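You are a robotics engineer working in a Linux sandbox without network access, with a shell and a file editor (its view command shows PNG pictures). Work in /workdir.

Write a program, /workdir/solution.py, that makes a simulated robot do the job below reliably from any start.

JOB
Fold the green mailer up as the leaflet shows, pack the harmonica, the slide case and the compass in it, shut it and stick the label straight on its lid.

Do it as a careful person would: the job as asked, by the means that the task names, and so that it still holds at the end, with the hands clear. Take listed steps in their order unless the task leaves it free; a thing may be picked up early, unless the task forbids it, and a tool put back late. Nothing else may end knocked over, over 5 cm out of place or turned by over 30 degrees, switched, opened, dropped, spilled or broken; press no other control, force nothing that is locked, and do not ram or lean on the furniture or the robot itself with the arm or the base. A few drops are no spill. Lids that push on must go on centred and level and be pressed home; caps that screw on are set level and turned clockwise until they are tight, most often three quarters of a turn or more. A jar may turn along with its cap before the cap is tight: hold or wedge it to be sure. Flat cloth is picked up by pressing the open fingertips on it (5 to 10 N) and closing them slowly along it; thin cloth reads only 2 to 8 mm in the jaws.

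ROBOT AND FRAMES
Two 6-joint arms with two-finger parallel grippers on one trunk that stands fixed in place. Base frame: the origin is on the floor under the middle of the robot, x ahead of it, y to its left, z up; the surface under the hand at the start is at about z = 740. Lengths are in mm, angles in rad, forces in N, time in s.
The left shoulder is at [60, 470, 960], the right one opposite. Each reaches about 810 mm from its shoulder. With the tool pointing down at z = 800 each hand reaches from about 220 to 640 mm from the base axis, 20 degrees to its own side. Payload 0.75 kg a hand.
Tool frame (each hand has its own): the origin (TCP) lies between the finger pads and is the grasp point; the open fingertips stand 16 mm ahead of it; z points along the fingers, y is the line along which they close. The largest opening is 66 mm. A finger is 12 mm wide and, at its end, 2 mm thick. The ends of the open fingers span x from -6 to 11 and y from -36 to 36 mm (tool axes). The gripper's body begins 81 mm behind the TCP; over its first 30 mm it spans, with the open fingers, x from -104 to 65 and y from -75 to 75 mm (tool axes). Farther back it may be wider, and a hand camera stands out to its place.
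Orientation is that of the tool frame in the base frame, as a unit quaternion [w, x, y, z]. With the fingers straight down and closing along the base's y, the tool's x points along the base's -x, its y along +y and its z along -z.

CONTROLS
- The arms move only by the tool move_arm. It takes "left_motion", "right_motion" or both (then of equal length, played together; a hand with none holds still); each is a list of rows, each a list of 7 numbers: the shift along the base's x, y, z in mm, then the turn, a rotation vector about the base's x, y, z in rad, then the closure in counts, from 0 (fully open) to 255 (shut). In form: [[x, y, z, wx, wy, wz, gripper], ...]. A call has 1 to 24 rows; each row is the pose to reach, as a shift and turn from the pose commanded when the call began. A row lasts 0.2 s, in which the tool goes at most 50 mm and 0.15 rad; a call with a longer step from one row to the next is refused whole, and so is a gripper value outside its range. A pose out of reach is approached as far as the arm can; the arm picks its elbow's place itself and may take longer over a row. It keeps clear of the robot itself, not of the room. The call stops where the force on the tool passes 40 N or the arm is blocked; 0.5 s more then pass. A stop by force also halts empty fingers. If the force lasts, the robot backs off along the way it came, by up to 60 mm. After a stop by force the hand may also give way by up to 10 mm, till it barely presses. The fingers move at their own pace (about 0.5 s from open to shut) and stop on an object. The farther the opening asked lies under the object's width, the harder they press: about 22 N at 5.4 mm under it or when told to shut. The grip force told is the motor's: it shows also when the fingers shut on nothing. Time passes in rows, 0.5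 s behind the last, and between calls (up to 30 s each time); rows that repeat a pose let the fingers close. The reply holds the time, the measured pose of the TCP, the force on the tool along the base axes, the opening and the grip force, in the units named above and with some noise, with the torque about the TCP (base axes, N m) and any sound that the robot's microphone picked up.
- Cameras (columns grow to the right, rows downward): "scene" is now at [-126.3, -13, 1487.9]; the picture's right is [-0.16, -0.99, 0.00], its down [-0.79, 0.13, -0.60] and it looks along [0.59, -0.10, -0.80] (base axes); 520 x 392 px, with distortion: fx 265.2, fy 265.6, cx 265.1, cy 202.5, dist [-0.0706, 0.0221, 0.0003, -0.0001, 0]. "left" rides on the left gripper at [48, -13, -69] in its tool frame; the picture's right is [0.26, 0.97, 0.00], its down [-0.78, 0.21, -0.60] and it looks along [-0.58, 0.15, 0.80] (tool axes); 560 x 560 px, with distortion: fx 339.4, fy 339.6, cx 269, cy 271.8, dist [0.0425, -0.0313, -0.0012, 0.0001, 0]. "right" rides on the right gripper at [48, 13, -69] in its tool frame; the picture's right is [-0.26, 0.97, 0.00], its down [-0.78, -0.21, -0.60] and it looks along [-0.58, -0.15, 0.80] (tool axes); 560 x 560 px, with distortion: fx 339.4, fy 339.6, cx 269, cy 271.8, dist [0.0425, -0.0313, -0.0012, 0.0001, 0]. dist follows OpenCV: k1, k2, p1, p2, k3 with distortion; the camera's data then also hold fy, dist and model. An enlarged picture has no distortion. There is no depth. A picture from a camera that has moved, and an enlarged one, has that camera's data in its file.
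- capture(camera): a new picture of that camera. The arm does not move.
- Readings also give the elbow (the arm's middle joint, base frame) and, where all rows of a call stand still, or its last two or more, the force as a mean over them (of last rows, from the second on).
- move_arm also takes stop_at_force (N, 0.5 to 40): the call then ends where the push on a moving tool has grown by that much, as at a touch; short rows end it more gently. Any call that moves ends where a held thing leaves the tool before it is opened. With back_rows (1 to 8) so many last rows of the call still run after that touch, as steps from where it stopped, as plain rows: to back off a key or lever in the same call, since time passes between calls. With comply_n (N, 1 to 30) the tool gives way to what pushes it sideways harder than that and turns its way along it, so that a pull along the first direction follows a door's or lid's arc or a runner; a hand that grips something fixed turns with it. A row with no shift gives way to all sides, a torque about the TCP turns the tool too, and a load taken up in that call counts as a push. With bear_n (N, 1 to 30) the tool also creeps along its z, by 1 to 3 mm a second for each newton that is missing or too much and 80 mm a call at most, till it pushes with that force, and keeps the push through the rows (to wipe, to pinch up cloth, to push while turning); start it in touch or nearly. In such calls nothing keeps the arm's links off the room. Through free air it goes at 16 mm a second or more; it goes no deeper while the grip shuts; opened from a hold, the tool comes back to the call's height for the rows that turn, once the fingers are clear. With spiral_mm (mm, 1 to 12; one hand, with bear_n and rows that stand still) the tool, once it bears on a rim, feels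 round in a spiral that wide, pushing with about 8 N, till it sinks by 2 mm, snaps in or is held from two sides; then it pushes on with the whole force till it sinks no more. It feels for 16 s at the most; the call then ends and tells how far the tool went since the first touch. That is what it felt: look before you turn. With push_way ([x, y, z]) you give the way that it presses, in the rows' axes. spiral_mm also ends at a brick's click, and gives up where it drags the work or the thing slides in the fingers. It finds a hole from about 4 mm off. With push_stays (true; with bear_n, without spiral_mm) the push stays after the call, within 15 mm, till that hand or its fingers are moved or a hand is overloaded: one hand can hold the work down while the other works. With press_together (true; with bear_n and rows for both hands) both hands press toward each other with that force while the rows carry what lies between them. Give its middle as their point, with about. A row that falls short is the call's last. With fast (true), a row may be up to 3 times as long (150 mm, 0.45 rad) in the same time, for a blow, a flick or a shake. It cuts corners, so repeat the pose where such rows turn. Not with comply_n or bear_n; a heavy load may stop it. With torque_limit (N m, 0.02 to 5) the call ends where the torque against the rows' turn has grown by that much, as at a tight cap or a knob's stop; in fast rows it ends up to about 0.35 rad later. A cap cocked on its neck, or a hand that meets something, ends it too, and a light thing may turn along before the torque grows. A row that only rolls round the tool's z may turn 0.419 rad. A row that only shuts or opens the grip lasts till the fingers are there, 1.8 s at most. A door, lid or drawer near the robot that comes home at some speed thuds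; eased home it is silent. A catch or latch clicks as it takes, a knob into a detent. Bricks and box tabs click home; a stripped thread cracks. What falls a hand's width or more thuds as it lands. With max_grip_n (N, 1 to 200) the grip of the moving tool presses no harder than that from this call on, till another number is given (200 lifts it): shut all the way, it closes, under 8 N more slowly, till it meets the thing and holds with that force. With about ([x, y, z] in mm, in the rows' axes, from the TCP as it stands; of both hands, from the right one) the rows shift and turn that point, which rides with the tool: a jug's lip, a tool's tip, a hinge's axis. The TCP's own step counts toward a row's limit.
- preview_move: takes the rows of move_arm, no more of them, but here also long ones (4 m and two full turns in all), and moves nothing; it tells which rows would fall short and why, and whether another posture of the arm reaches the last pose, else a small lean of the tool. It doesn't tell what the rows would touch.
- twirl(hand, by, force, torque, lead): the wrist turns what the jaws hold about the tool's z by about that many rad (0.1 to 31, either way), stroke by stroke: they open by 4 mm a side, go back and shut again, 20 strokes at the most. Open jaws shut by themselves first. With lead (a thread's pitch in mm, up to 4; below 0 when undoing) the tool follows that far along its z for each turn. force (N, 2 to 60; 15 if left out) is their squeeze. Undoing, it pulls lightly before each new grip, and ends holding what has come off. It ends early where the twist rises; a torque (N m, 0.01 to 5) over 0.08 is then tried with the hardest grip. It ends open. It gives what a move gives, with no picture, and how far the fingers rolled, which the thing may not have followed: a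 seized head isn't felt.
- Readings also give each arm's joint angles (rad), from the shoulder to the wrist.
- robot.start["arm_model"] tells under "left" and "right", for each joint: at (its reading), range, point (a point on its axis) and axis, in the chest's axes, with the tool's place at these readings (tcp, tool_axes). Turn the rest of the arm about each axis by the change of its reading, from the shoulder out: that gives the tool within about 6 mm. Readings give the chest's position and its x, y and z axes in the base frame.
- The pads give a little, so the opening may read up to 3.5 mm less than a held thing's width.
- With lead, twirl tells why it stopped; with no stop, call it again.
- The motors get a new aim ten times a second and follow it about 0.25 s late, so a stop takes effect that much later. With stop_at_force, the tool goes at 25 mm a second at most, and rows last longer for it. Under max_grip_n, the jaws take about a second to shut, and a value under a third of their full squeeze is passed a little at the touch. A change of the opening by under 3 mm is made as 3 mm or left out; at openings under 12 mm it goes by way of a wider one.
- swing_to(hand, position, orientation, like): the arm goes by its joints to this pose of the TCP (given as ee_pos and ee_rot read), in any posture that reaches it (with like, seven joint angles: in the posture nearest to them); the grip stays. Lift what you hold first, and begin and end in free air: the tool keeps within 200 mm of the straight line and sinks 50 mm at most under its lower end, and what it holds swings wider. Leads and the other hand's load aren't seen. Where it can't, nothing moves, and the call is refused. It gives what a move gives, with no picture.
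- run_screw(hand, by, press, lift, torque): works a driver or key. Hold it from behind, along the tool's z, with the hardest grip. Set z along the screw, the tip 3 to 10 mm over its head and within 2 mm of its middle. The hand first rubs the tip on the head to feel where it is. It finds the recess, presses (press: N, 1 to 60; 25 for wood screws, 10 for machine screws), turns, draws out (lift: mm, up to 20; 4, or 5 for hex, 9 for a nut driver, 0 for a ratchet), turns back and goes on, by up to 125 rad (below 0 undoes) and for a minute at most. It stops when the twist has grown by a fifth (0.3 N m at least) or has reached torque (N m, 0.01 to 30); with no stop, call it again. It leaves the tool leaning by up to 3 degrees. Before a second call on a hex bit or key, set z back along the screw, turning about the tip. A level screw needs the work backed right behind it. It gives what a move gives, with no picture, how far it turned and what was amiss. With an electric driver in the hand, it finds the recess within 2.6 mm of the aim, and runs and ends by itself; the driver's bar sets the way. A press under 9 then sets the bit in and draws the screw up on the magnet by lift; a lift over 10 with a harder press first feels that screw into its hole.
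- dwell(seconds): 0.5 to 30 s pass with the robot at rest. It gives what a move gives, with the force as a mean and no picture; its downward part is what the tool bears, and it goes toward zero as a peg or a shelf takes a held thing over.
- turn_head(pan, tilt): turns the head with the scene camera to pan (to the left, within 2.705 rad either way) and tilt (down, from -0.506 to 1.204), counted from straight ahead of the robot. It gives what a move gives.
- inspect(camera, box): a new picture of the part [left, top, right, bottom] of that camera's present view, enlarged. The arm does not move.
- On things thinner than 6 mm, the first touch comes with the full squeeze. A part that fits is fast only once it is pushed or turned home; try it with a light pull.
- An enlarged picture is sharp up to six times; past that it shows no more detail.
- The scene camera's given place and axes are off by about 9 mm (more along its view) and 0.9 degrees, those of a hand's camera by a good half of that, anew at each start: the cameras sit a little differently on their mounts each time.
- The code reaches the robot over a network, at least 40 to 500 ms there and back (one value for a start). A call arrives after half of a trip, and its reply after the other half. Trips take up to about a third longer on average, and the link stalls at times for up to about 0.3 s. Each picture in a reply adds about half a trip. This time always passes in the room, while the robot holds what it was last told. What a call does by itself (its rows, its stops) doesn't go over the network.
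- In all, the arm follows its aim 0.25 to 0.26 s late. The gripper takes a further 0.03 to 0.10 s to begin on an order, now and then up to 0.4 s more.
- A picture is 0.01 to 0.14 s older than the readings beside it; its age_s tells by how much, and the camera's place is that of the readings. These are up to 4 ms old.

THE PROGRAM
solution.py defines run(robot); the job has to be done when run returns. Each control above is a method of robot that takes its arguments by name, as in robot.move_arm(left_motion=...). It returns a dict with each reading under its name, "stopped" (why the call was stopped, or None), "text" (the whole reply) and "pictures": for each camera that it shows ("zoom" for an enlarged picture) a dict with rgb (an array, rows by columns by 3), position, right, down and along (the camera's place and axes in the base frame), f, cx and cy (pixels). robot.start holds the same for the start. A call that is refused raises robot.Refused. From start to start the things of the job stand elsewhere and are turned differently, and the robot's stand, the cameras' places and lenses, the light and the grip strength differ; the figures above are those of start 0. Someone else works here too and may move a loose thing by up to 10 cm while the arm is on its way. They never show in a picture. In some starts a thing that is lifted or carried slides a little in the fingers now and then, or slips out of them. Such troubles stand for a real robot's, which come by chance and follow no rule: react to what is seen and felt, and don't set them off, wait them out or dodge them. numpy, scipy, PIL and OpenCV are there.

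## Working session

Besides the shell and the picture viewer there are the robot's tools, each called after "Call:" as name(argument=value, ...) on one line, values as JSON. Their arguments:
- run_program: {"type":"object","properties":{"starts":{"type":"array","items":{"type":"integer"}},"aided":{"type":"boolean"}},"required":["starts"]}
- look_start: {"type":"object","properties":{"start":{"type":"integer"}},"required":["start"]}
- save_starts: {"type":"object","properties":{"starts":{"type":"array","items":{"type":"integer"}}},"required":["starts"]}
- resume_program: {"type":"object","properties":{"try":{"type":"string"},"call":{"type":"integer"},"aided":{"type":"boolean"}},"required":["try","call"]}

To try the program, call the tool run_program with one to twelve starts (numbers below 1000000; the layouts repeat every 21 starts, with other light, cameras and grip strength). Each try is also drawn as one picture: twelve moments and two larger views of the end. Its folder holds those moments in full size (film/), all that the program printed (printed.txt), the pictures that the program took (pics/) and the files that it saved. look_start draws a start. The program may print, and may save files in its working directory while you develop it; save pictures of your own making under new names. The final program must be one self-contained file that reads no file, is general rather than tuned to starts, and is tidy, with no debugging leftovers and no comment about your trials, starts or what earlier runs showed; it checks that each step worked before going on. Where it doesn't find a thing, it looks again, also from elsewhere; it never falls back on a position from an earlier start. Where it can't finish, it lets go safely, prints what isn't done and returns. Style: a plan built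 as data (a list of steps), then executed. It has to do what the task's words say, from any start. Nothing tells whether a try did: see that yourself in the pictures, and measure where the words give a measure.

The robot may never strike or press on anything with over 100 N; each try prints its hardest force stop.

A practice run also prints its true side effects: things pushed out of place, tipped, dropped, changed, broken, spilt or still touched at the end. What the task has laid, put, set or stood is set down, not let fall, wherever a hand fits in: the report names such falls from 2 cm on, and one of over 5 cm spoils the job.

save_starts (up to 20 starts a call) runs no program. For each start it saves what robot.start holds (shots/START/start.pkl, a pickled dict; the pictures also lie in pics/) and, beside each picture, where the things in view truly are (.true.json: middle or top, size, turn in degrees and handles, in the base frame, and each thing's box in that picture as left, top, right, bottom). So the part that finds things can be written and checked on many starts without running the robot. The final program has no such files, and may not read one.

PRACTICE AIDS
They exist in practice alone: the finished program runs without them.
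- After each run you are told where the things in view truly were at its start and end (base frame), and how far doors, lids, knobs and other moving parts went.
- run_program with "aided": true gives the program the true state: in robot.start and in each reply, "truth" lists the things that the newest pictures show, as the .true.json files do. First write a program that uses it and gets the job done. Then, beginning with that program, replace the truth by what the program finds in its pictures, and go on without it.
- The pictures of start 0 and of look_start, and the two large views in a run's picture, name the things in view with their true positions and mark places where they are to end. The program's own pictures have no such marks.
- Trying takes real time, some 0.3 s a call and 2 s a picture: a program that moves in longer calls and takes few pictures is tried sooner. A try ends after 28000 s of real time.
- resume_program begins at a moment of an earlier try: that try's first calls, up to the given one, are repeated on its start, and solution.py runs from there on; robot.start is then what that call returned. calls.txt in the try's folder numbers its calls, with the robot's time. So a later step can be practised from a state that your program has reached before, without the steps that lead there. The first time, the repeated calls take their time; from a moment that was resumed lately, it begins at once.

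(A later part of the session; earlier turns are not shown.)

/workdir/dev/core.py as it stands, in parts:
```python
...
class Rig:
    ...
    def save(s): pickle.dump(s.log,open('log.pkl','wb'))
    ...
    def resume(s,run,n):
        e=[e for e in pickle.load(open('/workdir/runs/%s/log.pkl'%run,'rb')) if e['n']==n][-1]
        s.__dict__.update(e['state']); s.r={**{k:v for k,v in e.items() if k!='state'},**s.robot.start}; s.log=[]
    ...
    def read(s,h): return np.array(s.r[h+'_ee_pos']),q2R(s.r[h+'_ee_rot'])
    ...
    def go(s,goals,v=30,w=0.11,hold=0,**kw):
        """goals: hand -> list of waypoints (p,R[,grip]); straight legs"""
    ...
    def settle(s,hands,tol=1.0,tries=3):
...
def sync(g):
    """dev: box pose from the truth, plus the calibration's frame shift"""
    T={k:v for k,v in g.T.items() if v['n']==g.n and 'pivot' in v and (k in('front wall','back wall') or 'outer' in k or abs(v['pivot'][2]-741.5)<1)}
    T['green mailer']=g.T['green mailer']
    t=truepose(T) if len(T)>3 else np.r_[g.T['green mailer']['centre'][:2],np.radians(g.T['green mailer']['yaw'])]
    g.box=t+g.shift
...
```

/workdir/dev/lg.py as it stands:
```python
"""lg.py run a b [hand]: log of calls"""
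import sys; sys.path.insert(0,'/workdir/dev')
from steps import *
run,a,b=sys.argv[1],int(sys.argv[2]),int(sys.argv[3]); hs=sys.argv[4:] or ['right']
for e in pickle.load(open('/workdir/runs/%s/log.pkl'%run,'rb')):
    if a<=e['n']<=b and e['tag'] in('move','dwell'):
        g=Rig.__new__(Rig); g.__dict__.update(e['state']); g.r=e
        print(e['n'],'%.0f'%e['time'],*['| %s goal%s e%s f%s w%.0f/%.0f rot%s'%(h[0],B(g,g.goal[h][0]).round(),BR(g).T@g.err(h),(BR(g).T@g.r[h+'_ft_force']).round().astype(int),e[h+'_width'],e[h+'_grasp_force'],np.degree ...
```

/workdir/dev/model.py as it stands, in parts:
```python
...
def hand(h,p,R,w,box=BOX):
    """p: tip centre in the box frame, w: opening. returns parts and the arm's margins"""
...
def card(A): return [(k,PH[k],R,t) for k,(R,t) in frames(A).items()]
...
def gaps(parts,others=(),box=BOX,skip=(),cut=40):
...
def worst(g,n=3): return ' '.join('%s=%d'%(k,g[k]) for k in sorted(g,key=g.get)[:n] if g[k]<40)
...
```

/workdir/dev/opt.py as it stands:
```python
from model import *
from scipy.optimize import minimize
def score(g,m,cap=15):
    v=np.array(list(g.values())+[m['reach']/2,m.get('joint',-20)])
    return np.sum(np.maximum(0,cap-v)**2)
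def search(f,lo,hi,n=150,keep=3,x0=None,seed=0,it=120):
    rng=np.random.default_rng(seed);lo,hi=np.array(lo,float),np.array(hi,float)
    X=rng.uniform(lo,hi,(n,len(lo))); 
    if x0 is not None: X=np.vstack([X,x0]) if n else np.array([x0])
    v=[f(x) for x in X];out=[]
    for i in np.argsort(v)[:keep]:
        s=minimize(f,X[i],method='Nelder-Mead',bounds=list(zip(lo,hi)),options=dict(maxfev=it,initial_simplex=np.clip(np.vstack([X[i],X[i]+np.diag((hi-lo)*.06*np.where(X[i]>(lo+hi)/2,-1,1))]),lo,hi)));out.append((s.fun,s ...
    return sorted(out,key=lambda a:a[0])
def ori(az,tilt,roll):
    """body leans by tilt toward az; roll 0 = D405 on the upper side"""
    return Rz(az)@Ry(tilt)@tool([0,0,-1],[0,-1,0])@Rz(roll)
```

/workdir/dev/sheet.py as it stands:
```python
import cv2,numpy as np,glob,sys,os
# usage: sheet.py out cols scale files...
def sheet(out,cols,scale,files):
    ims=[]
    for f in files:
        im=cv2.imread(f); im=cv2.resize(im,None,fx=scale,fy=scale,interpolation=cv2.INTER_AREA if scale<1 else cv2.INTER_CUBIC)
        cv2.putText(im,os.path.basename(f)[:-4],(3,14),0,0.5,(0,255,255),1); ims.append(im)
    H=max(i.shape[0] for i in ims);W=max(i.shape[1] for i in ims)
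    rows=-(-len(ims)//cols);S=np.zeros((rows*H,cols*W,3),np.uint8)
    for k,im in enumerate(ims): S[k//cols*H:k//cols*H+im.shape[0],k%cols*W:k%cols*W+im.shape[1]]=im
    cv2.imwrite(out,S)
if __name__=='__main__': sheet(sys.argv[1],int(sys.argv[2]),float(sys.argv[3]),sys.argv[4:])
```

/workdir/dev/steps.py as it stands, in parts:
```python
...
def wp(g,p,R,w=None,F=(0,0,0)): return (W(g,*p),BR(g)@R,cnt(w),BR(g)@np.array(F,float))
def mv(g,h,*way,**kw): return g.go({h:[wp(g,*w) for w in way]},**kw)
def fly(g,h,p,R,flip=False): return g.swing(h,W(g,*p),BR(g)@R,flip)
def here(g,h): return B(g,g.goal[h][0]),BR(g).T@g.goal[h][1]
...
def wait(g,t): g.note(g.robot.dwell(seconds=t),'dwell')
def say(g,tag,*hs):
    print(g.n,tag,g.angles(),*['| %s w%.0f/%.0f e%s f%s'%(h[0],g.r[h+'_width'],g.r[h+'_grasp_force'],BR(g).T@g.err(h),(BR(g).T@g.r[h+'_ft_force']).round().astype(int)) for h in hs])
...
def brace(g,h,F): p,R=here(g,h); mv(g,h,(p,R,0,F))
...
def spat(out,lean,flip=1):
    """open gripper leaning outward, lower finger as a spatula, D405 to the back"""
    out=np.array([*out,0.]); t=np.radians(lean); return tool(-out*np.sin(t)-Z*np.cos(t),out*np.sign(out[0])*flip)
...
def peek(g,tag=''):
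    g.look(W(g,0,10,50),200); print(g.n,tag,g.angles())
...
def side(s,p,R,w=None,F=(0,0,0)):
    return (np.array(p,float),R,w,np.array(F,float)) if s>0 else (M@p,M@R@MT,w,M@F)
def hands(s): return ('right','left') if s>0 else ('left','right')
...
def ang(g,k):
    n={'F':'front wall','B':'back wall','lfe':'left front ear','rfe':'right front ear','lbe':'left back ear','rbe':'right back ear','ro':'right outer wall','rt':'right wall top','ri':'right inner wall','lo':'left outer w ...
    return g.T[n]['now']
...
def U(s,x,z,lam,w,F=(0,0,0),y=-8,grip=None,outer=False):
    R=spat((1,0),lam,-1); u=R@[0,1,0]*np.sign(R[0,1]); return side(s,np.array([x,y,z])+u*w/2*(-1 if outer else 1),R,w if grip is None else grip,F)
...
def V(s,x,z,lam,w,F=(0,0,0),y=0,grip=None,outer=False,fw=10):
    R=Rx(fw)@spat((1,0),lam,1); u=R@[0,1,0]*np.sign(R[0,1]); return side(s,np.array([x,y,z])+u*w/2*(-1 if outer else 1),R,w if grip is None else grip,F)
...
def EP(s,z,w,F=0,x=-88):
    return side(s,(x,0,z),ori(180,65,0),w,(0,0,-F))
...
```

View /workdir/pics/a.png

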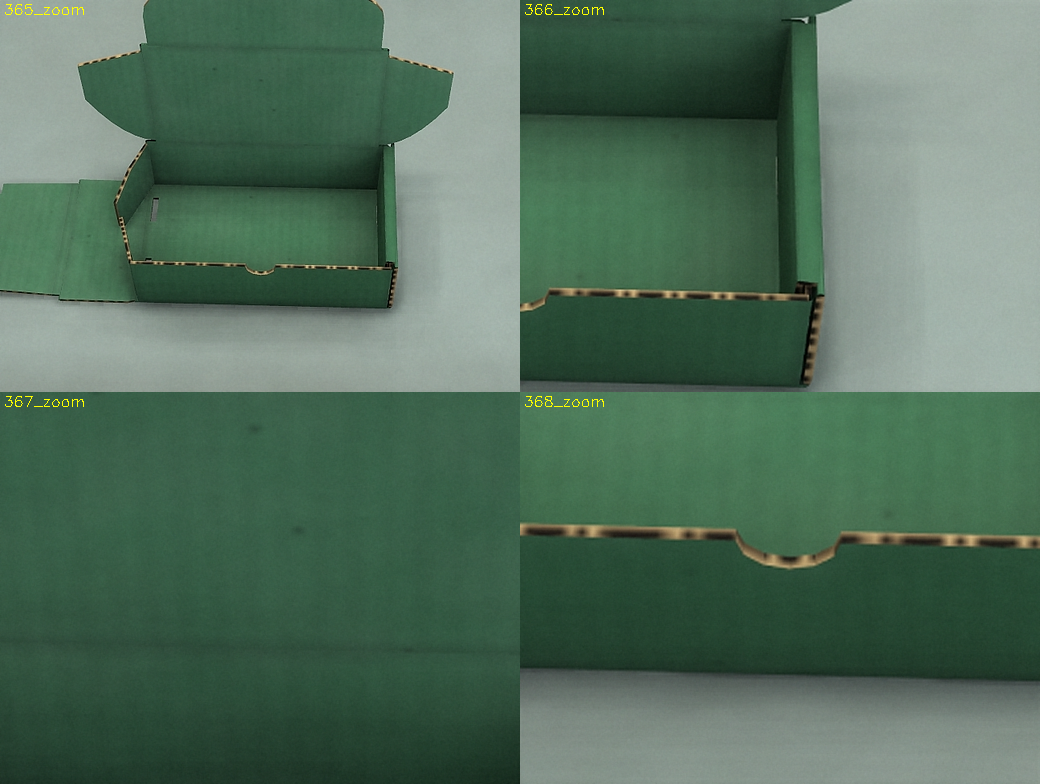

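```bash
cd /workdir
cat > solution.py <<'E'
import sys; sys.path.insert(0,'/workdir/dev')
from steps import *
def run(robot):
    g=Rig(robot); g.resume('041_start11',241); g.mute=('right front ear','right back ear','left front ear','left back ear')
    h='right'; s=1; I=(-2,0,0)
    def L(z,w,F=0,grip=None,lam=0,x=100,fx=0): return V(1,x,z,lam,w,(fx,0,-F),grip=grip,outer=True)
    try:
        mv(g,h,V(s,61,60,20,54,I),L(37,42,lam=16,x=101,fx=-2),v=5); say(g,'',h)
        mv(g,h,L(32,36,lam=10,x=101,fx=-2),L(26,30,lam=8,x=101,fx=-2),L(20,20,2,lam=7),v=4,w=.05); peek(g,'20'); say(g,'',h)
        mv(g,h,L(20,10,2,0,7),v=2,hold=6,max_grip_n=10); say(g,'shut',h)
        mv(g,h,L(20,10,8,0,7),hold=2); peek(g,'down')
        for lam in (0,-7,-14,-20):
            mv(g,h,L(20,10,8,0,lam),hold=1,w=.03); say(g,'roll %d'%lam,h); peek(g)
    finally: g.save()
E
python dev/dry.py
```

```text
dry done
```

Call:
resume_program(try="041_start11", call=241, aided=true)

```text
start 11: the program ran to its end; ended at 794 s after 16 calls; force stops 0; side effects: ml box right side is still touched; ml box right inner is still touched; ml box left side is still touched; picture: runs/050_start11/film.png
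truly, at the start (base frame, mm): green mailer middle [356.0, -4.0, 741.0], turned -90.0 degrees; harmonica middle [379.0, -297.0, 757.0], turned 5.0 degrees; green mailer inside top [360.0, -4.0, 743.0], turned -90.0 degrees; slide case middle [365.0, -468.0, 756.0], turned 6.0 degrees; compass middle [402.0, -382.0, 756.0], turned -18.0 degrees; label middle [367.0, 372.0, 815.0], turned -97.0 degrees; green mailer front wall middle [271.0, -4.0, 741.0], turned to 0.0 degrees (shut 90.0, open 0.0); green mailer left front ear middle [272.0, 116.0, 741.0], turned to -0.0 degrees (shut 90.0, open 0.0); green mailer left outer wall middle [357.0, 123.0, 741.0], turned to -0.0 degrees (shut 90.0, open 0.0); green mailer right front ear middle [271.0, -123.0, 741.0], turned to -0.0 degrees (shut 90.0, open 0.0); green mailer back wall middle [442.0, -5.0, 741.0], turned to -0.0 degrees (shut 90.0, open 0.0); green mailer right outer wall middle [355.0, -132.0, 741.0], turned to -0.0 degrees (shut 90.0, open 0.0); green mailer left wall top middle [357.0, 156.0, 741.0], turned to 0.0 degrees (shut 90.0, open 0.0); green mailer left back ear middle [441.0, 115.0, 741.0], turned to 0.0 degrees (shut 90.0, open 0.0); green mailer right wall top middle [355.0, -164.0, 741.0], turned to 0.0 degrees (shut 90.0, open 0.0); green mailer left inner wall middle [357.0, 187.0, 741.0], turned to 0.0 degrees (shut 90.0, open 0.0)
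truly, at the end (base frame, mm): green mailer middle [371.0, 19.0, 741.0], turned -91.0 degrees; harmonica middle [378.0, -297.0, 757.0], turned 5.0 degrees; green mailer inside top [375.0, 19.0, 743.0], turned -91.0 degrees; slide case middle [365.0, -468.0, 756.0], turned 6.0 degrees; label middle [367.0, 372.0, 815.0], turned -97.0 degrees; green mailer right outer wall middle [369.0, -79.0, 771.0], turned to 90.4 degrees (shut 90.0, open 0.0); green mailer right inner wall middle [369.0, -72.0, 773.0], turned to 111.5 degrees (shut 90.0, open 0.0); green mailer left outer wall middle [374.0, 147.0, 741.0], turned to -0.0 degrees (shut 90.0, open 0.0); green mailer right front ear middle [334.0, -75.0, 772.0], turned to 90.1 degrees (shut 90.0, open 0.0); green mailer left wall top middle [375.0, 179.0, 741.0], turned to 0.3 degrees (shut 90.0, open 0.0); green mailer right wall top middle [369.0, -75.0, 801.0], turned to 68.5 degrees (shut 90.0, open 0.0); green mailer left front ear middle [337.0, 120.0, 772.0], turned to 78.9 degrees (shut 90.0, open 0.0); green mailer left inner wall middle [375.0, 211.0, 742.0], turned to -0.1 degrees (shut 90.0, open 0.0); green mailer left back ear middle [409.0, 119.0, 772.0], turned to 77.0 degrees (shut 90.0, open 0.0); green mailer front wall middle [311.0, 21.0, 770.0], turned to 82.5 degrees (shut 90.0, open 0.0); green mailer back wall middle [432.0, 18.0, 770.0], turned to 82.5 degrees (shut 90.0, open 0.0)
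truly, parts that move: green mailer front wall turns from 90 (shut) to 0 (open) degrees: 0 at the start, 0 to 82.5 on the way, 82.5 at the end; green mailer left front ear turns from 90 (shut) to 0 (open) degrees: -0 at the start, -0 to 78.9 on the way, 78.9 at the end; green mailer left outer wall turns from 90 (shut) to 0 (open) degrees: -0 at the start, -0 to 0.1 on the way, -0 at the end; green mailer right front ear turns from 90 (shut) to 0 (open) degrees: -0 at the start, -0 to 105.1 on the way, 90.1 at the end; green mailer back wall turns from 90 (shut) to 0 (open) degrees: -0 at the start, -0 to 82.5 on the way, 82.5 at the end; green mailer right outer wall turns from 90 (shut) to 0 (open) degrees: -0 at the start, -0 to 92.5 on the way, 90.4 at the end; green mailer left wall top turns from 90 (shut) to 0 (open) degrees: 0 at the start, 0 to 0.3 on the way, 0.3 at the end; green mailer left back ear turns from 90 (shut) to 0 (open) degrees: 0 at the start, 0 to 77 on the way, 77 at the end
242  box 371,19,741,-91/0 ro=92 rt=74 ri=27 | r w43/2 e[-2.3  1.8  7.5] f[ 9 -5  7]
  [243] stopped in row 7 (right hand): the held thing left the tool
246 20 box 371,19,741,-91/0 F=81 ro=89 rt=66 ri=103
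246  box 371,19,741,-91/0 F=81 ro=89 rt=66 ri=103 | r w21/1 e[ 3.1 -2.3 -4. ] f[ 1 -1  3]
247 shut box 371,19,742,-91/0 F=82 ro=90 rt=66 ri=114 | r w10/10 e[ 0.1 -3.  -3.8] f[-10   4   1]
249 down box 371,19,741,-91/0 F=82 ro=90 rt=66 ri=114
250 roll 0 box 371,19,741,-91/0 F=82 ro=90 rt=66 ri=114 | r w8/16 e[ 0.7 -2.9 -4.2] f[ 7 -6  7]
251  box 371,19,741,-91/0 F=82 ro=90 rt=66 ri=113
252 roll -7 box 371,19,741,-91/0 F=82 ro=90 rt=67 ri=113 | r w10/10 e[ 1.2 -3.1 -4.3] f[ 3 -2  7]
253  box 371,19,741,-91/0 F=82 ro=90 rt=67 ri=113
254 roll -14 box 371,19,741,-91/0 F=82 ro=90 rt=68 ri=112 | r w16/11 e[ 3.5 -2.7 -4.5] f[13 -7 10]
255  box 371,19,741,-91/0 F=82 ro=90 rt=68 ri=112
256 roll -20 box 371,19,741,-91/0 F=82 ro=90 rt=68 ri=112 | r w22/12 e[ 5.3 -1.6 -5.2] f[16 -9 10]
257  box 371,19,741,-91/0 F=82 ro=90 rt=68 ri=112
```

```bash
cd /workdir
cat > dev/t1.py <<'E'
import sys; sys.path.insert(0,'/workdir/dev')
from steps import *
import model
from model import hand,gaps,card,worst
def chk(tag,A,box,**hs):
    parts={h:hand(h,v[0],v[1],v[2] if len(v)>2 and v[2] is not None else 0,box) for h,v in hs.items()}
    for h,(P,m) in parts.items():
        oth=[p for k,(Q,_) in parts.items() if k!=h for p in Q]
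        G=gaps(P,card(A)+oth,box)
        G={k:v for k,v in G.items() if not (k[2]=='f' and k.split('/')[1] in SK)}
        print(tag,h[0],'reach %d joint %d'%(m['reach'],m.get('joint',-99)),worst(G,4))
SK=('base','ro','rt','ri','lo','lt','li')
def O(s,ro,ph,d=64.3,dn=-1,lam=10,w=66,fw=0,front=True):
    a,t=np.radians([ro,ro+ph]); e=np.array([np.cos(t),0,np.sin(t)]); n=np.array([-np.sin(t),0,np.cos(t)])
    p=np.array([98.2+58*np.cos(a),0,1.4+58*np.sin(a)])+d*e+dn*n
    return V(s,p[0],p[2],lam,w,outer=True,fw=fw) if front else U(s,p[0],p[2],lam,w,y=0,outer=True)
for s,box in ((1,(365,20,-np.pi/2)),(-1,(365,-70,-np.pi/2))):
  h,o=hands(s); c='r' if s>0 else 'l'
  for front in (True,False):
    for ro,ph,d,lam,w in ((0,0,64,10,66),(15,38,64,10,66),(39,58,58,14,45),(62,72,56,20,25),(76,76,55,25,20)):
        A={'F':84,'B':82,'fe':79,'be':79,c+'o':ro,c+'t':ph}
        if s<0: A.update(ro=90,rt=80,ri=100,rfe=90,rbe=90,F=88,B=89)
        chk('s%d fr%d %d'%(s,front,ro),A,box,**{h:O(s,ro,ph,d,-1,lam,w,0,front),o:side(s,(-24,9,4),ori(240,20,148),0)})
E
python dev/t1.py
```

```text
s1 fr1 0 r reach 192 joint 25 r:f-/rfe=34 r:f-/rbe=34
s1 fr1 0 l reach 133 joint 29 l:rail/lfe=15 l:rail/F=18 l:f-/F=19 l:f+/F=20
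s1 fr1 15 r reach 169 joint 32 r:f-/rbe=27 r:f-/rfe=27 r:cam/rw=37
s1 fr1 15 l reach 133 joint 29 l:rail/lfe=15 l:rail/F=18 l:f-/F=19 l:f+/F=20
s1 fr1 39 r reach 143 joint 34 r:cam/rw=27
s1 fr1 39 l reach 133 joint 29 l:rail/lfe=15 l:rail/F=18 l:f-/F=19 l:f+/F=20
s1 fr1 62 r reach 132 joint 31 r:cam/rw=19 r:cam/L=21 r:cam/T=23 r:f-/l:rail=27
s1 fr1 62 l reach 133 joint 29 l:rail/lfe=15 l:rail/F=18 l:f-/F=19 l:f+/F=20
s1 fr1 76 r reach 132 joint 26 r:f-/l:rail=10 r:cam/rw=15 r:cam/L=16 r:cam/T=16
s1 fr1 76 l reach 133 joint 29 l:rail/r:f-=10 l:rail/lfe=15 l:rail/ri=17 l:rail/F=18
s1 fr0 0 r reach 189 joint 38 r:f+/rbe=34 r:f+/rfe=34 r:f+/rw=35 r:body/rw=38
s1 fr0 0 l reach 133 joint 29 l:rail/lfe=15 l:rail/F=18 l:f-/F=19 l:f+/F=20
s1 fr0 15 r reach 166 joint 44 r:f+/rfe=27 r:f+/rbe=28 r:d405/rw=37
s1 fr0 15 l reach 133 joint 29 l:rail/lfe=15 l:rail/F=18 l:f-/F=19 l:f+/F=20
s1 fr0 39 r reach 140 joint 43 r:d405/T=32
s1 fr0 39 l reach 133 joint 29 l:rail/lfe=15 l:rail/F=18 l:f-/F=19 l:f+/F=20
s1 fr0 62 r reach 129 joint 40 r:d405/T=9 r:brk/T=21 r:f+/l:rail=27 r:d405/L=28
s1 fr0 62 l reach 133 joint 29 l:rail/lfe=15 l:rail/F=18 l:f-/F=19 l:f+/F=20
s1 fr0 76 r reach 129 joint 38 r:d405/T=0 r:f+/l:rail=10 r:brk/T=12 r:d405/L=15
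s1 fr0 76 l reach 133 joint 29 l:rail/r:f+=10 l:rail/lfe=15 l:rail/ri=17 l:rail/F=18
s-1 fr1 0 l reach 158 joint 32 l:f+/lw=30 l:body/lw=32 l:f+/lfe=33 l:f+/lbe=34
s-1 fr1 0 r reach 174 joint 34 r:rail/ro=14 r:rail/rt=14 r:cam/L=14 r:rail/F=14
s-1 fr1 15 l reach 134 joint 38 l:f+/lbe=28 l:f+/lfe=28 l:f+/lw=31 l:f+/L=31
s-1 fr1 15 r reach 174 joint 34 r:rail/ro=14 r:rail/rt=14 r:cam/L=14 r:rail/F=14
s-1 fr1 39 l reach 106 joint 37 l:cam/lw=28 l:f+/T=31 l:f-/lw=32 l:f+/L=32
s-1 fr1 39 r reach 174 joint 34 r:rail/ro=14 r:rail/rt=14 r:cam/L=14 r:rail/F=14
s-1 fr1 62 l reach 94 joint 34 l:cam/lw=12 l:cam/L=15 l:cam/T=19 l:f+/r:rail=27
s-1 fr1 62 r reach 174 joint 34 r:rail/ro=14 r:rail/rt=14 r:cam/L=14 r:rail/F=14
s-1 fr1 76 l reach 94 joint 32 l:cam/lw=0 l:cam/L=3 l:cam/T=6 l:f+/r:rail=10
s-1 fr1 76 r reach 174 joint 34 r:rail/l:f+=10 r:rail/ro=14 r:rail/rt=14 r:cam/L=14
s-1 fr0 0 l reach 154 joint 33 l:f-/lw=24 l:rail/lw=32 l:body/lw=32 l:f-/lbe=33
s-1 fr0 0 r reach 174 joint 34 r:rail/ro=14 r:rail/rt=14 r:cam/L=14 r:rail/F=14
s-1 fr0 15 l reach 130 joint 38 l:f-/lw=25 l:f-/L=27 l:f-/lfe=27 l:f-/lbe=28
s-1 fr0 15 r reach 174 joint 34 r:rail/ro=14 r:rail/rt=14 r:cam/L=14 r:rail/F=14
s-1 fr0 39 l reach 103 joint 37 l:f-/T=26 l:f+/lw=27 l:f-/L=27 l:f-/lw=27
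s-1 fr0 39 r reach 174 joint 34 r:rail/ro=14 r:rail/rt=14 r:cam/L=14 r:rail/F=14
s-1 fr0 62 l reach 91 joint 33 l:d405/T=10 l:brk/T=20 l:f-/L=26 l:f-/T=26
s-1 fr0 62 r reach 174 joint 34 r:rail/ro=14 r:rail/rt=14 r:cam/L=14 r:rail/F=14
s-1 fr0 76 l reach 91 joint 31 l:d405/T=9 l:brk/T=10 l:f-/r:rail=10 l:d405/L=16
s-1 fr0 76 r reach 174 joint 34 r:rail/l:f-=10 r:rail/ro=14 r:rail/rt=14 r:cam/L=14
```

```bash
cd /workdir; cat >> dev/steps.py <<'E'
def grab(g,s,z=35):
    """the other hand pinches the finished wall opposite to side s"""
    o=hands(s)[1]
    def P(z,w,F=(0,0,0),grip=None): return V(-s,95,z,6,w,F,grip=grip,fw=8) if 0 else side(-s,(95,0,z),Rx(8)@spat((1,0),6,1),w,F)
    fly(g,o,*P(130,0)[:2]); mv(g,o,P(110,40),P(z,40),v=25); g.settle([o])
    mv(g,o,P(z,0),hold=4,max_grip_n=20); say(g,'grab',o)
    return P
def carry(g,h,pose,F=(0,0,-2)):
    p,R=here(g,h); a=g.box.copy(); d=np.array(pose)-a; way=[]
    for t in np.linspace(0,1,5):
        g.box=a+d*t; way.append(wp(g,p,R,None,F))
    g.go({h:way},v=20)
def sweep2(g,s):
    h=hands(s)[0]
    def O(ro,ph,d=64.3,dn=-1,fr=0,ft=0,lam=10,w=66,dz=0):
        a,t=np.radians([ro,ro+ph]); e=np.array([np.cos(t),0,np.sin(t)]); n=np.array([-np.sin(t),0,np.cos(t)])
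        p=np.array([98.2+58*np.cos(a),0,1.4+58*np.sin(a)+dz])+d*e+dn*n
        return V(s,p[0],p[2],lam,w,-fr*e+ft*n,y=0,outer=True,fw=np.interp(ro,(15,60),(0,12)))
    fly(g,h,*O(0,0,72,dz=70)[:2]); mv(g,h,O(0,0,72,dz=50),O(0,0,69,dz=5),v=25); g.settle([h])
    mv(g,h,O(0,0,67,ft=-3),O(0,0,fr=6,ft=-3),v=2.5); say(g,'edge',h)
    mv(g,h,O(1,3,fr=5,ft=1),O(3,11,fr=5,ft=1),O(6,20,fr=5,ft=1),O(10,30,fr=4,ft=1),O(15,38,fr=4,ft=1),v=5); peek(g,'15/38')
    mv(g,h,O(22,45,62,-2,3,2),O(30,52,60,-2,1,2,12,55),O(39,58,58,-2,0,2,14,45),v=6); peek(g,'39/58')
    mv(g,h,O(48,64,57,-2,0,2,16,35),O(62,72,56,-2,0,2,20,25),O(76,76,55,-2,0,2,25,20),v=7); peek(g,'76/76'); say(g,'',h); wait(g,8)
    mv(g,h,O(60,60,55,-3,0,0,25,20),O(42,42,55,-5,0,0,25,20),O(36,30,55,-20,0,0,25,20),v=14); peek(g,'off')
def roll6(g,s):
    h,o=hands(s); I=(-2,0,0)
    def L(x,z,lam,w,F=I,grip=None): return V(s,x,z,lam,w,F,grip=grip,outer=True)
    mv(g,h,V(s,215,75,16,30),V(s,205,65,12,40),v=20); sync(g)
    mv(g,h,V(s,165,70,14,50,I),V(s,135,80,17,60,I),V(s,105,83,20,66,I),v=9); peek(g,'b')
    mv(g,h,V(s,80,80,22,66,I),V(s,64,72,22,62,I),v=6); peek(g,'c')
    mv(g,h,V(s,61,60,20,54,I),L(101,37,16,48),v=5); peek(g,'d'); say(g,'',h)
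    mv(g,h,L(101,28,10,46),L(101,20,6,42),L(101,13,5,35),v=4,w=.05); peek(g,'35'); say(g,'',h)
    mv(g,h,L(100,14,5,24,(0,0,0)),v=2); peek(g,'w24')
    mv(g,h,L(100,16,5,12,(0,0,0),grip=0),v=2,hold=5,max_grip_n=200); peek(g,'shut'); say(g,'',h)
    mv(g,h,L(100,16,5,10,(0,0,-8),0),hold=2); peek(g,'down')
    for lam in (-2,-8,-14):
        r=mv(g,h,L(100,16,lam,10,(0,0,-8),0),hold=1,w=.03); say(g,'roll %d'%lam,h); peek(g)
E
cat > solution.py <<'E'
import sys; sys.path.insert(0,'/workdir/dev')
from steps import *
def run(robot):
    g=Rig(robot); g.resume('049_start11',297); g.mute=('right front ear','right back ear','left front ear','left back ear','right outer wall','right wall top','right inner wall')
    s=-1; h,o=hands(s)
    try:
        peek(g); sync(g); P=grab(g,s); carry(g,o,(365,-70,-np.pi/2)); peek(g,'carried'); say(g,'',o)
        mv(g,o,P(35,0,(-3,0,-6))); peek(g); sync(g)
        sweep2(g,s); brace(g,o,(-2,0,-6)); roll6(g,s)
    finally: g.save()
E
python dev/dry.py
```

```text
dry done
```

Call:
resume_program(try="049_start11", call=297, aided=true)

```text
start 11: the program ran to its end; ended at 946 s after 48 calls; force stops 0; side effects: ml box left front ear is still touched; ml box left back ear is still touched; ml box right side is still touched; ml box right inner is still touched; picture: runs/051_start11/film.png
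truly, at the start (base frame, mm): green mailer middle [356.0, -4.0, 741.0], turned -90.0 degrees; harmonica middle [379.0, -297.0, 757.0], turned 5.0 degrees; green mailer inside top [360.0, -4.0, 743.0], turned -90.0 degrees; slide case middle [365.0, -468.0, 756.0], turned 6.0 degrees; compass middle [402.0, -382.0, 756.0], turned -18.0 degrees; label middle [367.0, 372.0, 815.0], turned -97.0 degrees; green mailer front wall middle [271.0, -4.0, 741.0], turned to 0.0 degrees (shut 90.0, open 0.0); green mailer left front ear middle [272.0, 116.0, 741.0], turned to -0.0 degrees (shut 90.0, open 0.0); green mailer left outer wall middle [357.0, 123.0, 741.0], turned to -0.0 degrees (shut 90.0, open 0.0); green mailer right front ear middle [271.0, -123.0, 741.0], turned to -0.0 degrees (shut 90.0, open 0.0); green mailer back wall middle [442.0, -5.0, 741.0], turned to -0.0 degrees (shut 90.0, open 0.0); green mailer right outer wall middle [355.0, -132.0, 741.0], turned to -0.0 degrees (shut 90.0, open 0.0); green mailer left wall top middle [357.0, 156.0, 741.0], turned to 0.0 degrees (shut 90.0, open 0.0); green mailer left back ear middle [441.0, 115.0, 741.0], turned to 0.0 degrees (shut 90.0, open 0.0); green mailer right wall top middle [355.0, -164.0, 741.0], turned to 0.0 degrees (shut 90.0, open 0.0); green mailer left inner wall middle [357.0, 187.0, 741.0], turned to 0.0 degrees (shut 90.0, open 0.0)
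truly, at the end (base frame, mm): green mailer middle [359.0, -64.0, 743.0], turned -88.0 degrees; harmonica middle [378.0, -297.0, 757.0], turned 5.0 degrees; green mailer inside top [363.0, -64.0, 744.0], turned -88.0 degrees; slide case middle [365.0, -468.0, 756.0], turned 6.0 degrees; compass middle [402.0, -382.0, 756.0], turned -18.0 degrees; green mailer right wall top middle [362.0, -160.0, 800.0], turned to 80.2 degrees (shut 90.0, open 0.0); green mailer right inner wall middle [362.0, -156.0, 772.0], turned to 100.1 degrees (shut 90.0, open 0.0); green mailer right outer wall middle [362.0, -163.0, 771.0], turned to 89.7 degrees (shut 90.0, open 0.0); green mailer left front ear middle [325.0, 26.0, 771.0], turned to 99.3 degrees (shut 90.0, open 0.0); green mailer left back ear middle [389.0, 29.0, 773.0], turned to 96.7 degrees (shut 90.0, open 0.0); green mailer left inner wall middle [356.0, 59.0, 754.0], turned to 11.1 degrees (shut 90.0, open 0.0); green mailer right back ear middle [394.0, -159.0, 770.0], turned to 89.5 degrees (shut 90.0, open 0.0); green mailer left outer wall middle [356.0, 64.0, 743.0], turned to -3.5 degrees (shut 90.0, open 0.0); green mailer left wall top middle [355.0, 89.0, 743.0], turned to 153.2 degrees (shut 90.0, open 0.0); green mailer right lid wing middle [423.0, -172.0, 855.0], turned to -1.2 degrees (shut 90.0, open 0.0); green mailer front wall middle [303.0, -66.0, 772.0], turned to 90.8 degrees (shut 90.0, open 0.0)
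truly, parts that move: green mailer front wall turns from 90 (shut) to 0 (open) degrees: 0 at the start, 0 to 90.8 on the way, 90.8 at the end; green mailer left front ear turns from 90 (shut) to 0 (open) degrees: -0 at the start, -0 to 103.3 on the way, 99.3 at the end; green mailer left outer wall turns from 90 (shut) to 0 (open) degrees: -0 at the start, -8.2 to 7.2 on the way, -3.5 at the end; green mailer right front ear turns from 90 (shut) to 0 (open) degrees: -0 at the start, -0 to 90 on the way, 89.5 at the end; green mailer back wall turns from 90 (shut) to 0 (open) degrees: -0 at the start, -0 to 91.3 on the way, 88.6 at the end; green mailer right outer wall turns from 90 (shut) to 0 (open) degrees: -0 at the start, -0 to 90.4 on the way, 89.7 at the end; green mailer left wall top turns from 90 (shut) to 0 (open) degrees: 0 at the start, 0 to 157.6 on the way, 153.2 at the end; green mailer left back ear turns from 90 (shut) to 0 (open) degrees: 0 at the start, 0 to 103.4 on the way, 96.7 at the end
298  box 371,20,741,-92/0 
304 grab box 370,27,751,-91/5 F=88 B=91 | r w9/18 e[-3.3  0.8  2.8] f[-2  1  0]
306 carried box 363,-63,751,-89/6 F=88 B=91
306  box 363,-63,751,-89/6 F=88 B=91 | r w9/18 e[-2.3 -0.9  1.5] f[-6  4  1]
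308  box 363,-64,751,-89/5 F=88 B=91
314 edge box 363,-64,747,-89/3 lo=-5 | l w66/0 e[ 3.9 -1.9  1.3] f[-7 -2  2]
316 15/38 box 363,-64,747,-89/3 lo=7 lt=28 li=14
318 39/58 box 363,-64,751,-89/6 lt=81 li=12
320 76/76 box 363,-64,750,-89/5 
320  box 363,-64,750,-89/5  | l w20/0 e[ 0.4 -1.3 -2. ] f[-5 -3  2]
323 off box 362,-64,749,-89/4 lt=40
327 b box 362,-64,750,-89/5 lo=4 lt=67 li=5
329 c box 362,-65,748,-89/4 lo=6 lt=130 li=8
331 d box 362,-66,746,-89/2 lo=3 lt=147 li=8
331  box 362,-66,746,-89/2 lo=3 lt=147 li=8 | l w48/1 e[2.3 2.4 2.5] f[-9 -2  2]
333 35 box 362,-67,741,-89/0 lt=158 li=9
333  box 362,-67,741,-89/0 lt=158 li=9 | l w34/0 e[6.  0.2 6.6] f[-3 -1  4]
335 w24 box 362,-67,742,-89/0 lt=157 li=11
337 shut box 361,-65,745,-89/2 lo=-8 lt=157 li=11
337  box 361,-65,745,-89/2 lo=-8 lt=157 li=11 | l w3/25 e[ 8.5 -0.8  9.6] f[14  6  0]
339 down box 359,-64,743,-89/1 lo=-4 lt=154 li=13
340 roll -2 box 359,-64,742,-89/0 lo=-2 lt=153 li=13 | l w2/25 e[ 9.7 -2.3  5.1] f[ 3 -2 10]
341  box 359,-64,742,-89/0 lt=153 li=13
342 roll -8 box 359,-64,742,-89/1 lo=-2 lt=153 li=12 | l w4/25 e[ 7.8 -1.8  5.3] f[-3 -3 14]
343  box 359,-64,742,-89/1 lo=-2 lt=153 li=12
344 roll -14 box 359,-64,743,-89/1 lo=-4 lt=153 li=11 | l w6/25 e[5.4 0.7 5.1] f[-6 -3 12]
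345  box 359,-64,743,-89/1 lo=-4 lt=153 li=11
```

```bash
cd /workdir
python - <<'E'
s=open('dev/steps.py').read()
s=s.replace("return V(-s,95,z,6,w,F,grip=grip,fw=8) if 0 else side(-s,(95,0,z),Rx(8)@spat((1,0),6,1),w,F)","return side(-s,(95,0,z),Rx(8)@spat((1,0),-2.5,1),w,F)").replace("def grab(g,s,z=35)","def grab(g,s,z=42)")
open('dev/steps.py','w').write(s)
E
sed -i 's/P(35,0,(-3,0,-6))/P(42,0,(-3,0,-6))/' solution.py; python dev/dry.py
```

```text
dry done
```

Call:
resume_program(try="049_start11", call=297, aided=true)

```text
start 11: the program ran to its end; ended at 949 s after 48 calls; force stops 0; side effects: ml box is still touched; ml box right side is still touched; ml box right inner is still touched; ml box left side is still touched; picture: runs/052_start11/film.png
truly, at the start (base frame, mm): green mailer middle [356.0, -4.0, 741.0], turned -90.0 degrees; harmonica middle [379.0, -297.0, 757.0], turned 5.0 degrees; green mailer inside top [360.0, -4.0, 743.0], turned -90.0 degrees; slide case middle [365.0, -468.0, 756.0], turned 6.0 degrees; compass middle [402.0, -382.0, 756.0], turned -18.0 degrees; label middle [367.0, 372.0, 815.0], turned -97.0 degrees; green mailer front wall middle [271.0, -4.0, 741.0], turned to 0.0 degrees (shut 90.0, open 0.0); green mailer left front ear middle [272.0, 116.0, 741.0], turned to -0.0 degrees (shut 90.0, open 0.0); green mailer left outer wall middle [357.0, 123.0, 741.0], turned to -0.0 degrees (shut 90.0, open 0.0); green mailer right front ear middle [271.0, -123.0, 741.0], turned to -0.0 degrees (shut 90.0, open 0.0); green mailer back wall middle [442.0, -5.0, 741.0], turned to -0.0 degrees (shut 90.0, open 0.0); green mailer right outer wall middle [355.0, -132.0, 741.0], turned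 to -0.0 degrees (shut 90.0, open 0.0); green mailer left wall top middle [357.0, 156.0, 741.0], turned to 0.0 degrees (shut 90.0, open 0.0); green mailer left back ear middle [441.0, 115.0, 741.0], turned to 0.0 degrees (shut 90.0, open 0.0); green mailer right wall top middle [355.0, -164.0, 741.0], turned to 0.0 degrees (shut 90.0, open 0.0); green mailer left inner wall middle [357.0, 187.0, 741.0], turned to 0.0 degrees (shut 90.0, open 0.0)
truly, at the end (base frame, mm): green mailer middle [367.0, -67.0, 741.0], turned -90.0 degrees; harmonica middle [378.0, -297.0, 757.0], turned 5.0 degrees; green mailer inside top [371.0, -67.0, 743.0], turned -90.0 degrees; slide case middle [365.0, -468.0, 756.0], turned 6.0 degrees; compass middle [402.0, -382.0, 756.0], turned -18.0 degrees; green mailer right wall top middle [367.0, -161.0, 800.0], turned to 79.5 degrees (shut 90.0, open 0.0); green mailer right inner wall middle [367.0, -158.0, 772.0], turned to 100.9 degrees (shut 90.0, open 0.0); green mailer right outer wall middle [367.0, -165.0, 771.0], turned to 90.4 degrees (shut 90.0, open 0.0); green mailer left front ear middle [331.0, 43.0, 769.0], turned to 52.1 degrees (shut 90.0, open 0.0); green mailer left outer wall middle [367.0, 61.0, 742.0], turned to 0.2 degrees (shut 90.0, open 0.0); green mailer right front ear middle [336.0, -162.0, 769.0], turned to 89.9 degrees (shut 90.0, open 0.0); green mailer left back ear middle [401.0, 38.0, 769.0], turned to 65.4 degrees (shut 90.0, open 0.0); green mailer right back ear middle [398.0, -162.0, 769.0], turned to 89.9 degrees (shut 90.0, open 0.0); green mailer left wall top middle [367.0, 93.0, 742.0], turned to -0.2 degrees (shut 90.0, open 0.0); green mailer right lid wing middle [422.0, -175.0, 855.0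], turned to -1.2 degrees (shut 90.0, open 0.0); green mailer left inner wall middle [367.0, 125.0, 742.0], turned to -0.1 degrees (shut 90.0, open 0.0)
truly, parts that move: green mailer front wall turns from 90 (shut) to 0 (open) degrees: 0 at the start, 0 to 91.4 on the way, 91.4 at the end; green mailer left front ear turns from 90 (shut) to 0 (open) degrees: -0 at the start, -0 to 78 on the way, 52.1 at the end; green mailer left outer wall turns from 90 (shut) to 0 (open) degrees: -0 at the start, -0 to 0.4 on the way, 0.2 at the end; green mailer right front ear turns from 90 (shut) to 0 (open) degrees: -0 at the start, -0 to 90 on the way, 89.9 at the end; green mailer back wall turns from 90 (shut) to 0 (open) degrees: -0 at the start, -0 to 91.3 on the way, 91 at the end; green mailer right outer wall turns from 90 (shut) to 0 (open) degrees: -0 at the start, -0 to 90.4 on the way, 90.4 at the end; green mailer left wall top turns from 90 (shut) to 0 (open) degrees: 0 at the start, -0.4 to 0.3 on the way, -0.2 at the end; green mailer left back ear turns from 90 (shut) to 0 (open) degrees: 0 at the start, 0 to 65.4 on the way, 65.4 at the end
298  box 371,20,741,-92/0 
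304 grab box 371,20,742,-92/0 F=88 B=91 | r w9/18 e[ 0.  -0.9  1.6] f[-4  3  0]
306 carried box 367,-66,741,-90/0 F=88 B=91
306  box 367,-66,741,-90/0 F=88 B=91 | r w9/18 e[-2.  -1.2  0. ] f[-6  4  0]
308  box 367,-66,741,-90/0 F=88 B=91
314 edge box 367,-67,741,-90/0  | l w66/0 e[ 2.7 -2.6  0.9] f[-8 -3  6]
316 15/38 box 367,-67,741,-90/0 
318 39/58 box 367,-67,741,-90/0 F=88
320 76/76 box 367,-67,741,-90/0 
320  box 367,-67,741,-90/0  | l w21/0 e[ 2.  -1.6 -0.2] f[-2 -3  3]
323 off box 367,-67,741,-90/0 
327 b box 367,-67,741,-90/0 
329 c box 367,-67,741,-90/0 
331 d box 367,-67,741,-90/0 
331  box 367,-67,741,-90/0  | l w47/0 e[ 3.5 -0.2  1.6] f[-6 -4  1]
333 35 box 367,-67,741,-90/0 F=91
333  box 367,-67,741,-90/0 F=91 | l w37/0 e[10.5  5.  17.6] f[-3 -1 13]
335 w24 box 367,-67,741,-90/0 
337 shut box 367,-67,741,-90/0 
337  box 367,-67,741,-90/0  | l w0/19 e[0.9 0.2 2.1] f[ 8  5 -3]
339 down box 367,-67,741,-90/0 
340 roll -2 box 367,-67,741,-90/0  | l w0/20 e[ -4.8  -2.7 -11.4] f[-8 -4  3]
341  box 367,-67,741,-90/0 
342 roll -8 box 367,-67,741,-90/0  | l w0/19 e[ -4.8  -2.8 -10.6] f[-8 -5  3]
343  box 367,-67,741,-90/0 
344 roll -14 box 367,-67,741,-90/0  | l w0/19 e[ -3.9  -3.5 -10.5] f[-8 -5  2]
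345  box 367,-67,741,-90/0
```

```bash
cd /workdir; python dev/lg.py 052_start11 309 318 left; python dev/lg.py 051_start11 309 316 left; python dev/lg.py 037_start11 213 222 right;  python dev/sheet.py pics/a.png 2 1 $(ls runs/052_start11/pics/*zoom.png | sed -n '4,5p')
```

```text
310 888 | l goal[-193.   -0.   11.] e[ 3.4 -0.2  0.2] f[1 1 2] w66/0 rot[ 0.3 -0.4 -0. ]
311 889 | l goal[-193.   -0.   11.] e[ 0.7 -3.  -2.1] f[ 5  3 -4] w66/0 rot[-0.2  0.1 -0. ]
312 890 | l goal[-193.   -0.   11.] e[1.  2.1 2.1] f[ 3  2 -4] w66/0 rot[ 0.3 -0.3  0.1]
313 892 | l goal[-193.   -0.   11.] e[ 0.  -1.3 -3.4] f[ 0 -1  1] w66/0 rot[-0.   0.1 -0.1]
314 894 | l goal[-188.    0.    6.] e[ 2.7 -2.6  0.9] f[-8 -3  6] w66/0 rot[ 0. -0.  0.]
315 898 | l goal[-161.   -0.   73.] e[ 3.  -2.8 -2.8] f[ 0  0 -4] w66/0 rot[-0.  -0.3 -0.6]
317 902 | l goal[-116.   -1.  101.] e[ 4.5 -3.   1.2] f[ 0  0 -2] w45/0 rot[ 0.1 -0.4 -0.2]
310 887 | l goal[-193.    0.   11.] e[ 1.  -1.5 -0.3] f[-4 -2  3] w66/0 rot[ 0.   0.  -0.1]
311 888 | l goal[-193.    0.   11.] e[ 1.3 -1.5 -0.8] f[-3 -3  3] w66/0 rot[-0.  -0.  -0.2]
312 890 | l goal[-193.    0.   11.] e[-0.5 -0.8 -2. ] f[ 5  3 -4] w66/0 rot[ 0.  -0.  -0.1]
313 891 | l goal[-193.    0.   11.] e[-0.9 -1.  -1.5] f[ 6  3 -4] w66/0 rot[ 0.  -0.  -0.1]
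314 892 | l goal[-188.    0.    6.] e[ 3.9 -1.9  1.3] f[-7 -2  2] w66/0 rot[ 0.3 -0.5 -0.2]
315 897 | l goal[-161.   -0.   73.] e[ 0.2 -0.9 -2.9] f[-3  0 -3] w66/0 rot[-0.1  0.3 -0.2]
215 716 | r goal[193.   0.  11.] e[ 1.5  0.4 -1.7] f[ 1 -3  2] w66/0 rot[-0.6 -0.4  0.3]
216 717 | r goal[193.   0.  11.] e[-1.3  0.9 -2.6] f[-4  5 -2] w66/0 rot[-0.1 -0.   0.3]
217 718 | r goal[193.   0.  11.] e[-1.   1.3 -1. ] f[-4  4 -4] w66/0 rot[0.1 0.1 0.3]
218 720 | r goal[193.   0.  11.] e[ 0.7 -0.3  1. ] f[-3  5 -4] w66/0 rot[ 0.  -0.   0.2]
219 722 | r goal[188.   0.   6.] e[-1.5 -1.7 -0. ] f[13 -7  7] w66/0 rot[-0.   0.1  0.1]
220 726 | r goal[161.  -0.  73.] e[-1.  -1.6 -1.7] f[ 4  0 -4] w66/0 rot[-0.2 -0.3  0.2]
222 729 | r goal[116.   0. 101.] e[-2.3 -0.6  2.1] f[ 7 -5  2] w46/1 rot[0.  0.1 0.3]
```

View /workdir/pics/a.png

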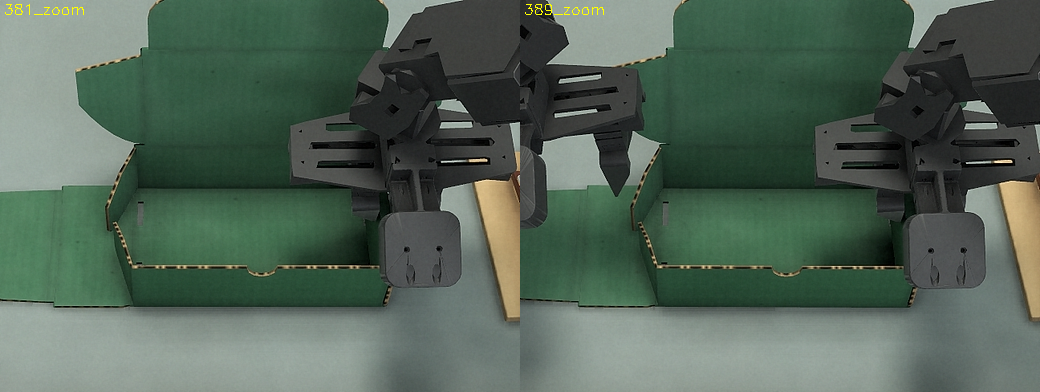

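```bash
cd /workdir; python - <<'E'
s=open('dev/steps.py').read()
s=s.replace("""    fly(g,h,*O(0,0,72,dz=70)[:2]); mv(g,h,O(0,0,72,dz=50),O(0,0,69,dz=5),v=25); g.settle([h])
    mv(g,h,O(0,0,67,ft=-3),O(0,0,fr=6,ft=-3),v=2.5); say(g,'edge',h)
    mv(g,h,O(1,3,fr=5,ft=1),O(3,11,fr=5,ft=1),O(6,20,fr=5,ft=1),O(10,30,fr=4,ft=1),O(15,38,fr=4,ft=1),v=5); peek(g,'15/38')
    mv(g,h,O(22,45,62,-2,3,2),O(30,52,60,-2,1,2,12,55),O(39,58,58,-2,0,2,14,45),v=6); peek(g,'39/58')
    mv(g,h,O(48,64,57,-2,0,2,16,35),O(62,72,56,-2,0,2,20,25),O(76,76,55,-2,0,2,25,20),v=7); peek(g,'76/76'); say(g,'',h); wait(g,8)
    mv(g,h,O(60,60,55,-3,0,0,25,20),O(42,42,55,-5,0,0,25,20),O(36,30,55,-20,0,0,25,20)""","""    fly(g,h,*O(0,0,72,dz=70)[:2]); mv(g,h,O(0,0,72,dz=50),O(0,0,72,dz=6),v=25)
    mv(g,h,O(0,0,72),O(0,0,72,ft=-6),v=2.5); say(g,'table',h)
    mv(g,h,O(0,0,70,fr=4,ft=-6),O(0,0,fr=9,ft=-6),v=2.5); say(g,'edge',h)
    mv(g,h,O(0,0,fr=7,ft=0),v=2.5); say(g,'edge',h)
    mv(g,h,O(1,3,fr=6,ft=1),O(3,11,fr=5,ft=1),O(6,20,fr=5,ft=1),O(10,30,fr=4,ft=1),O(15,38,fr=4,ft=1),v=5); peek(g,'15/38')
    if ang(g,'rl'[s<0]+'t')<10: raise SystemExit
    mv(g,h,O(22,45,62,-2,3,2),O(30,52,60,-2,1,2,12,55),O(39,58,58,-2,0,2,14,45),v=6); peek(g,'39/58')
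    mv(g,h,O(48,64,57,-2,0,2,16,35),O(62,72,56,-2,0,2,20,25),O(76,76,55,-2,0,2,25,20),v=7); peek(g,'76/76'); say(g,'',h); wait(g,8)
    mv(g,h,O(60,60,55,-3,0,0,25,20),O(42,42,55,-5,0,0,25,20),O(36,30,55,-20,0,0,25,20)""")
s=s.replace("raise SystemExit","raise RuntimeError('not lifted')")
open('dev/steps.py','w').write(s)
E
cat > solution.py <<'E'
import sys; sys.path.insert(0,'/workdir/dev')
from steps import *
def run(robot):
    g=Rig(robot); g.resume('052_start11',308); g.mute=('right front ear','right back ear','left front ear','left back ear','right outer wall','right wall top','right inner wall')
    s=-1; h,o=hands(s)
    try:
        sync(g); sweep2(g,s); brace(g,o,(-2,0,-6)); roll6(g,s)
    finally: g.save()
E
```

```text
(no output)
```

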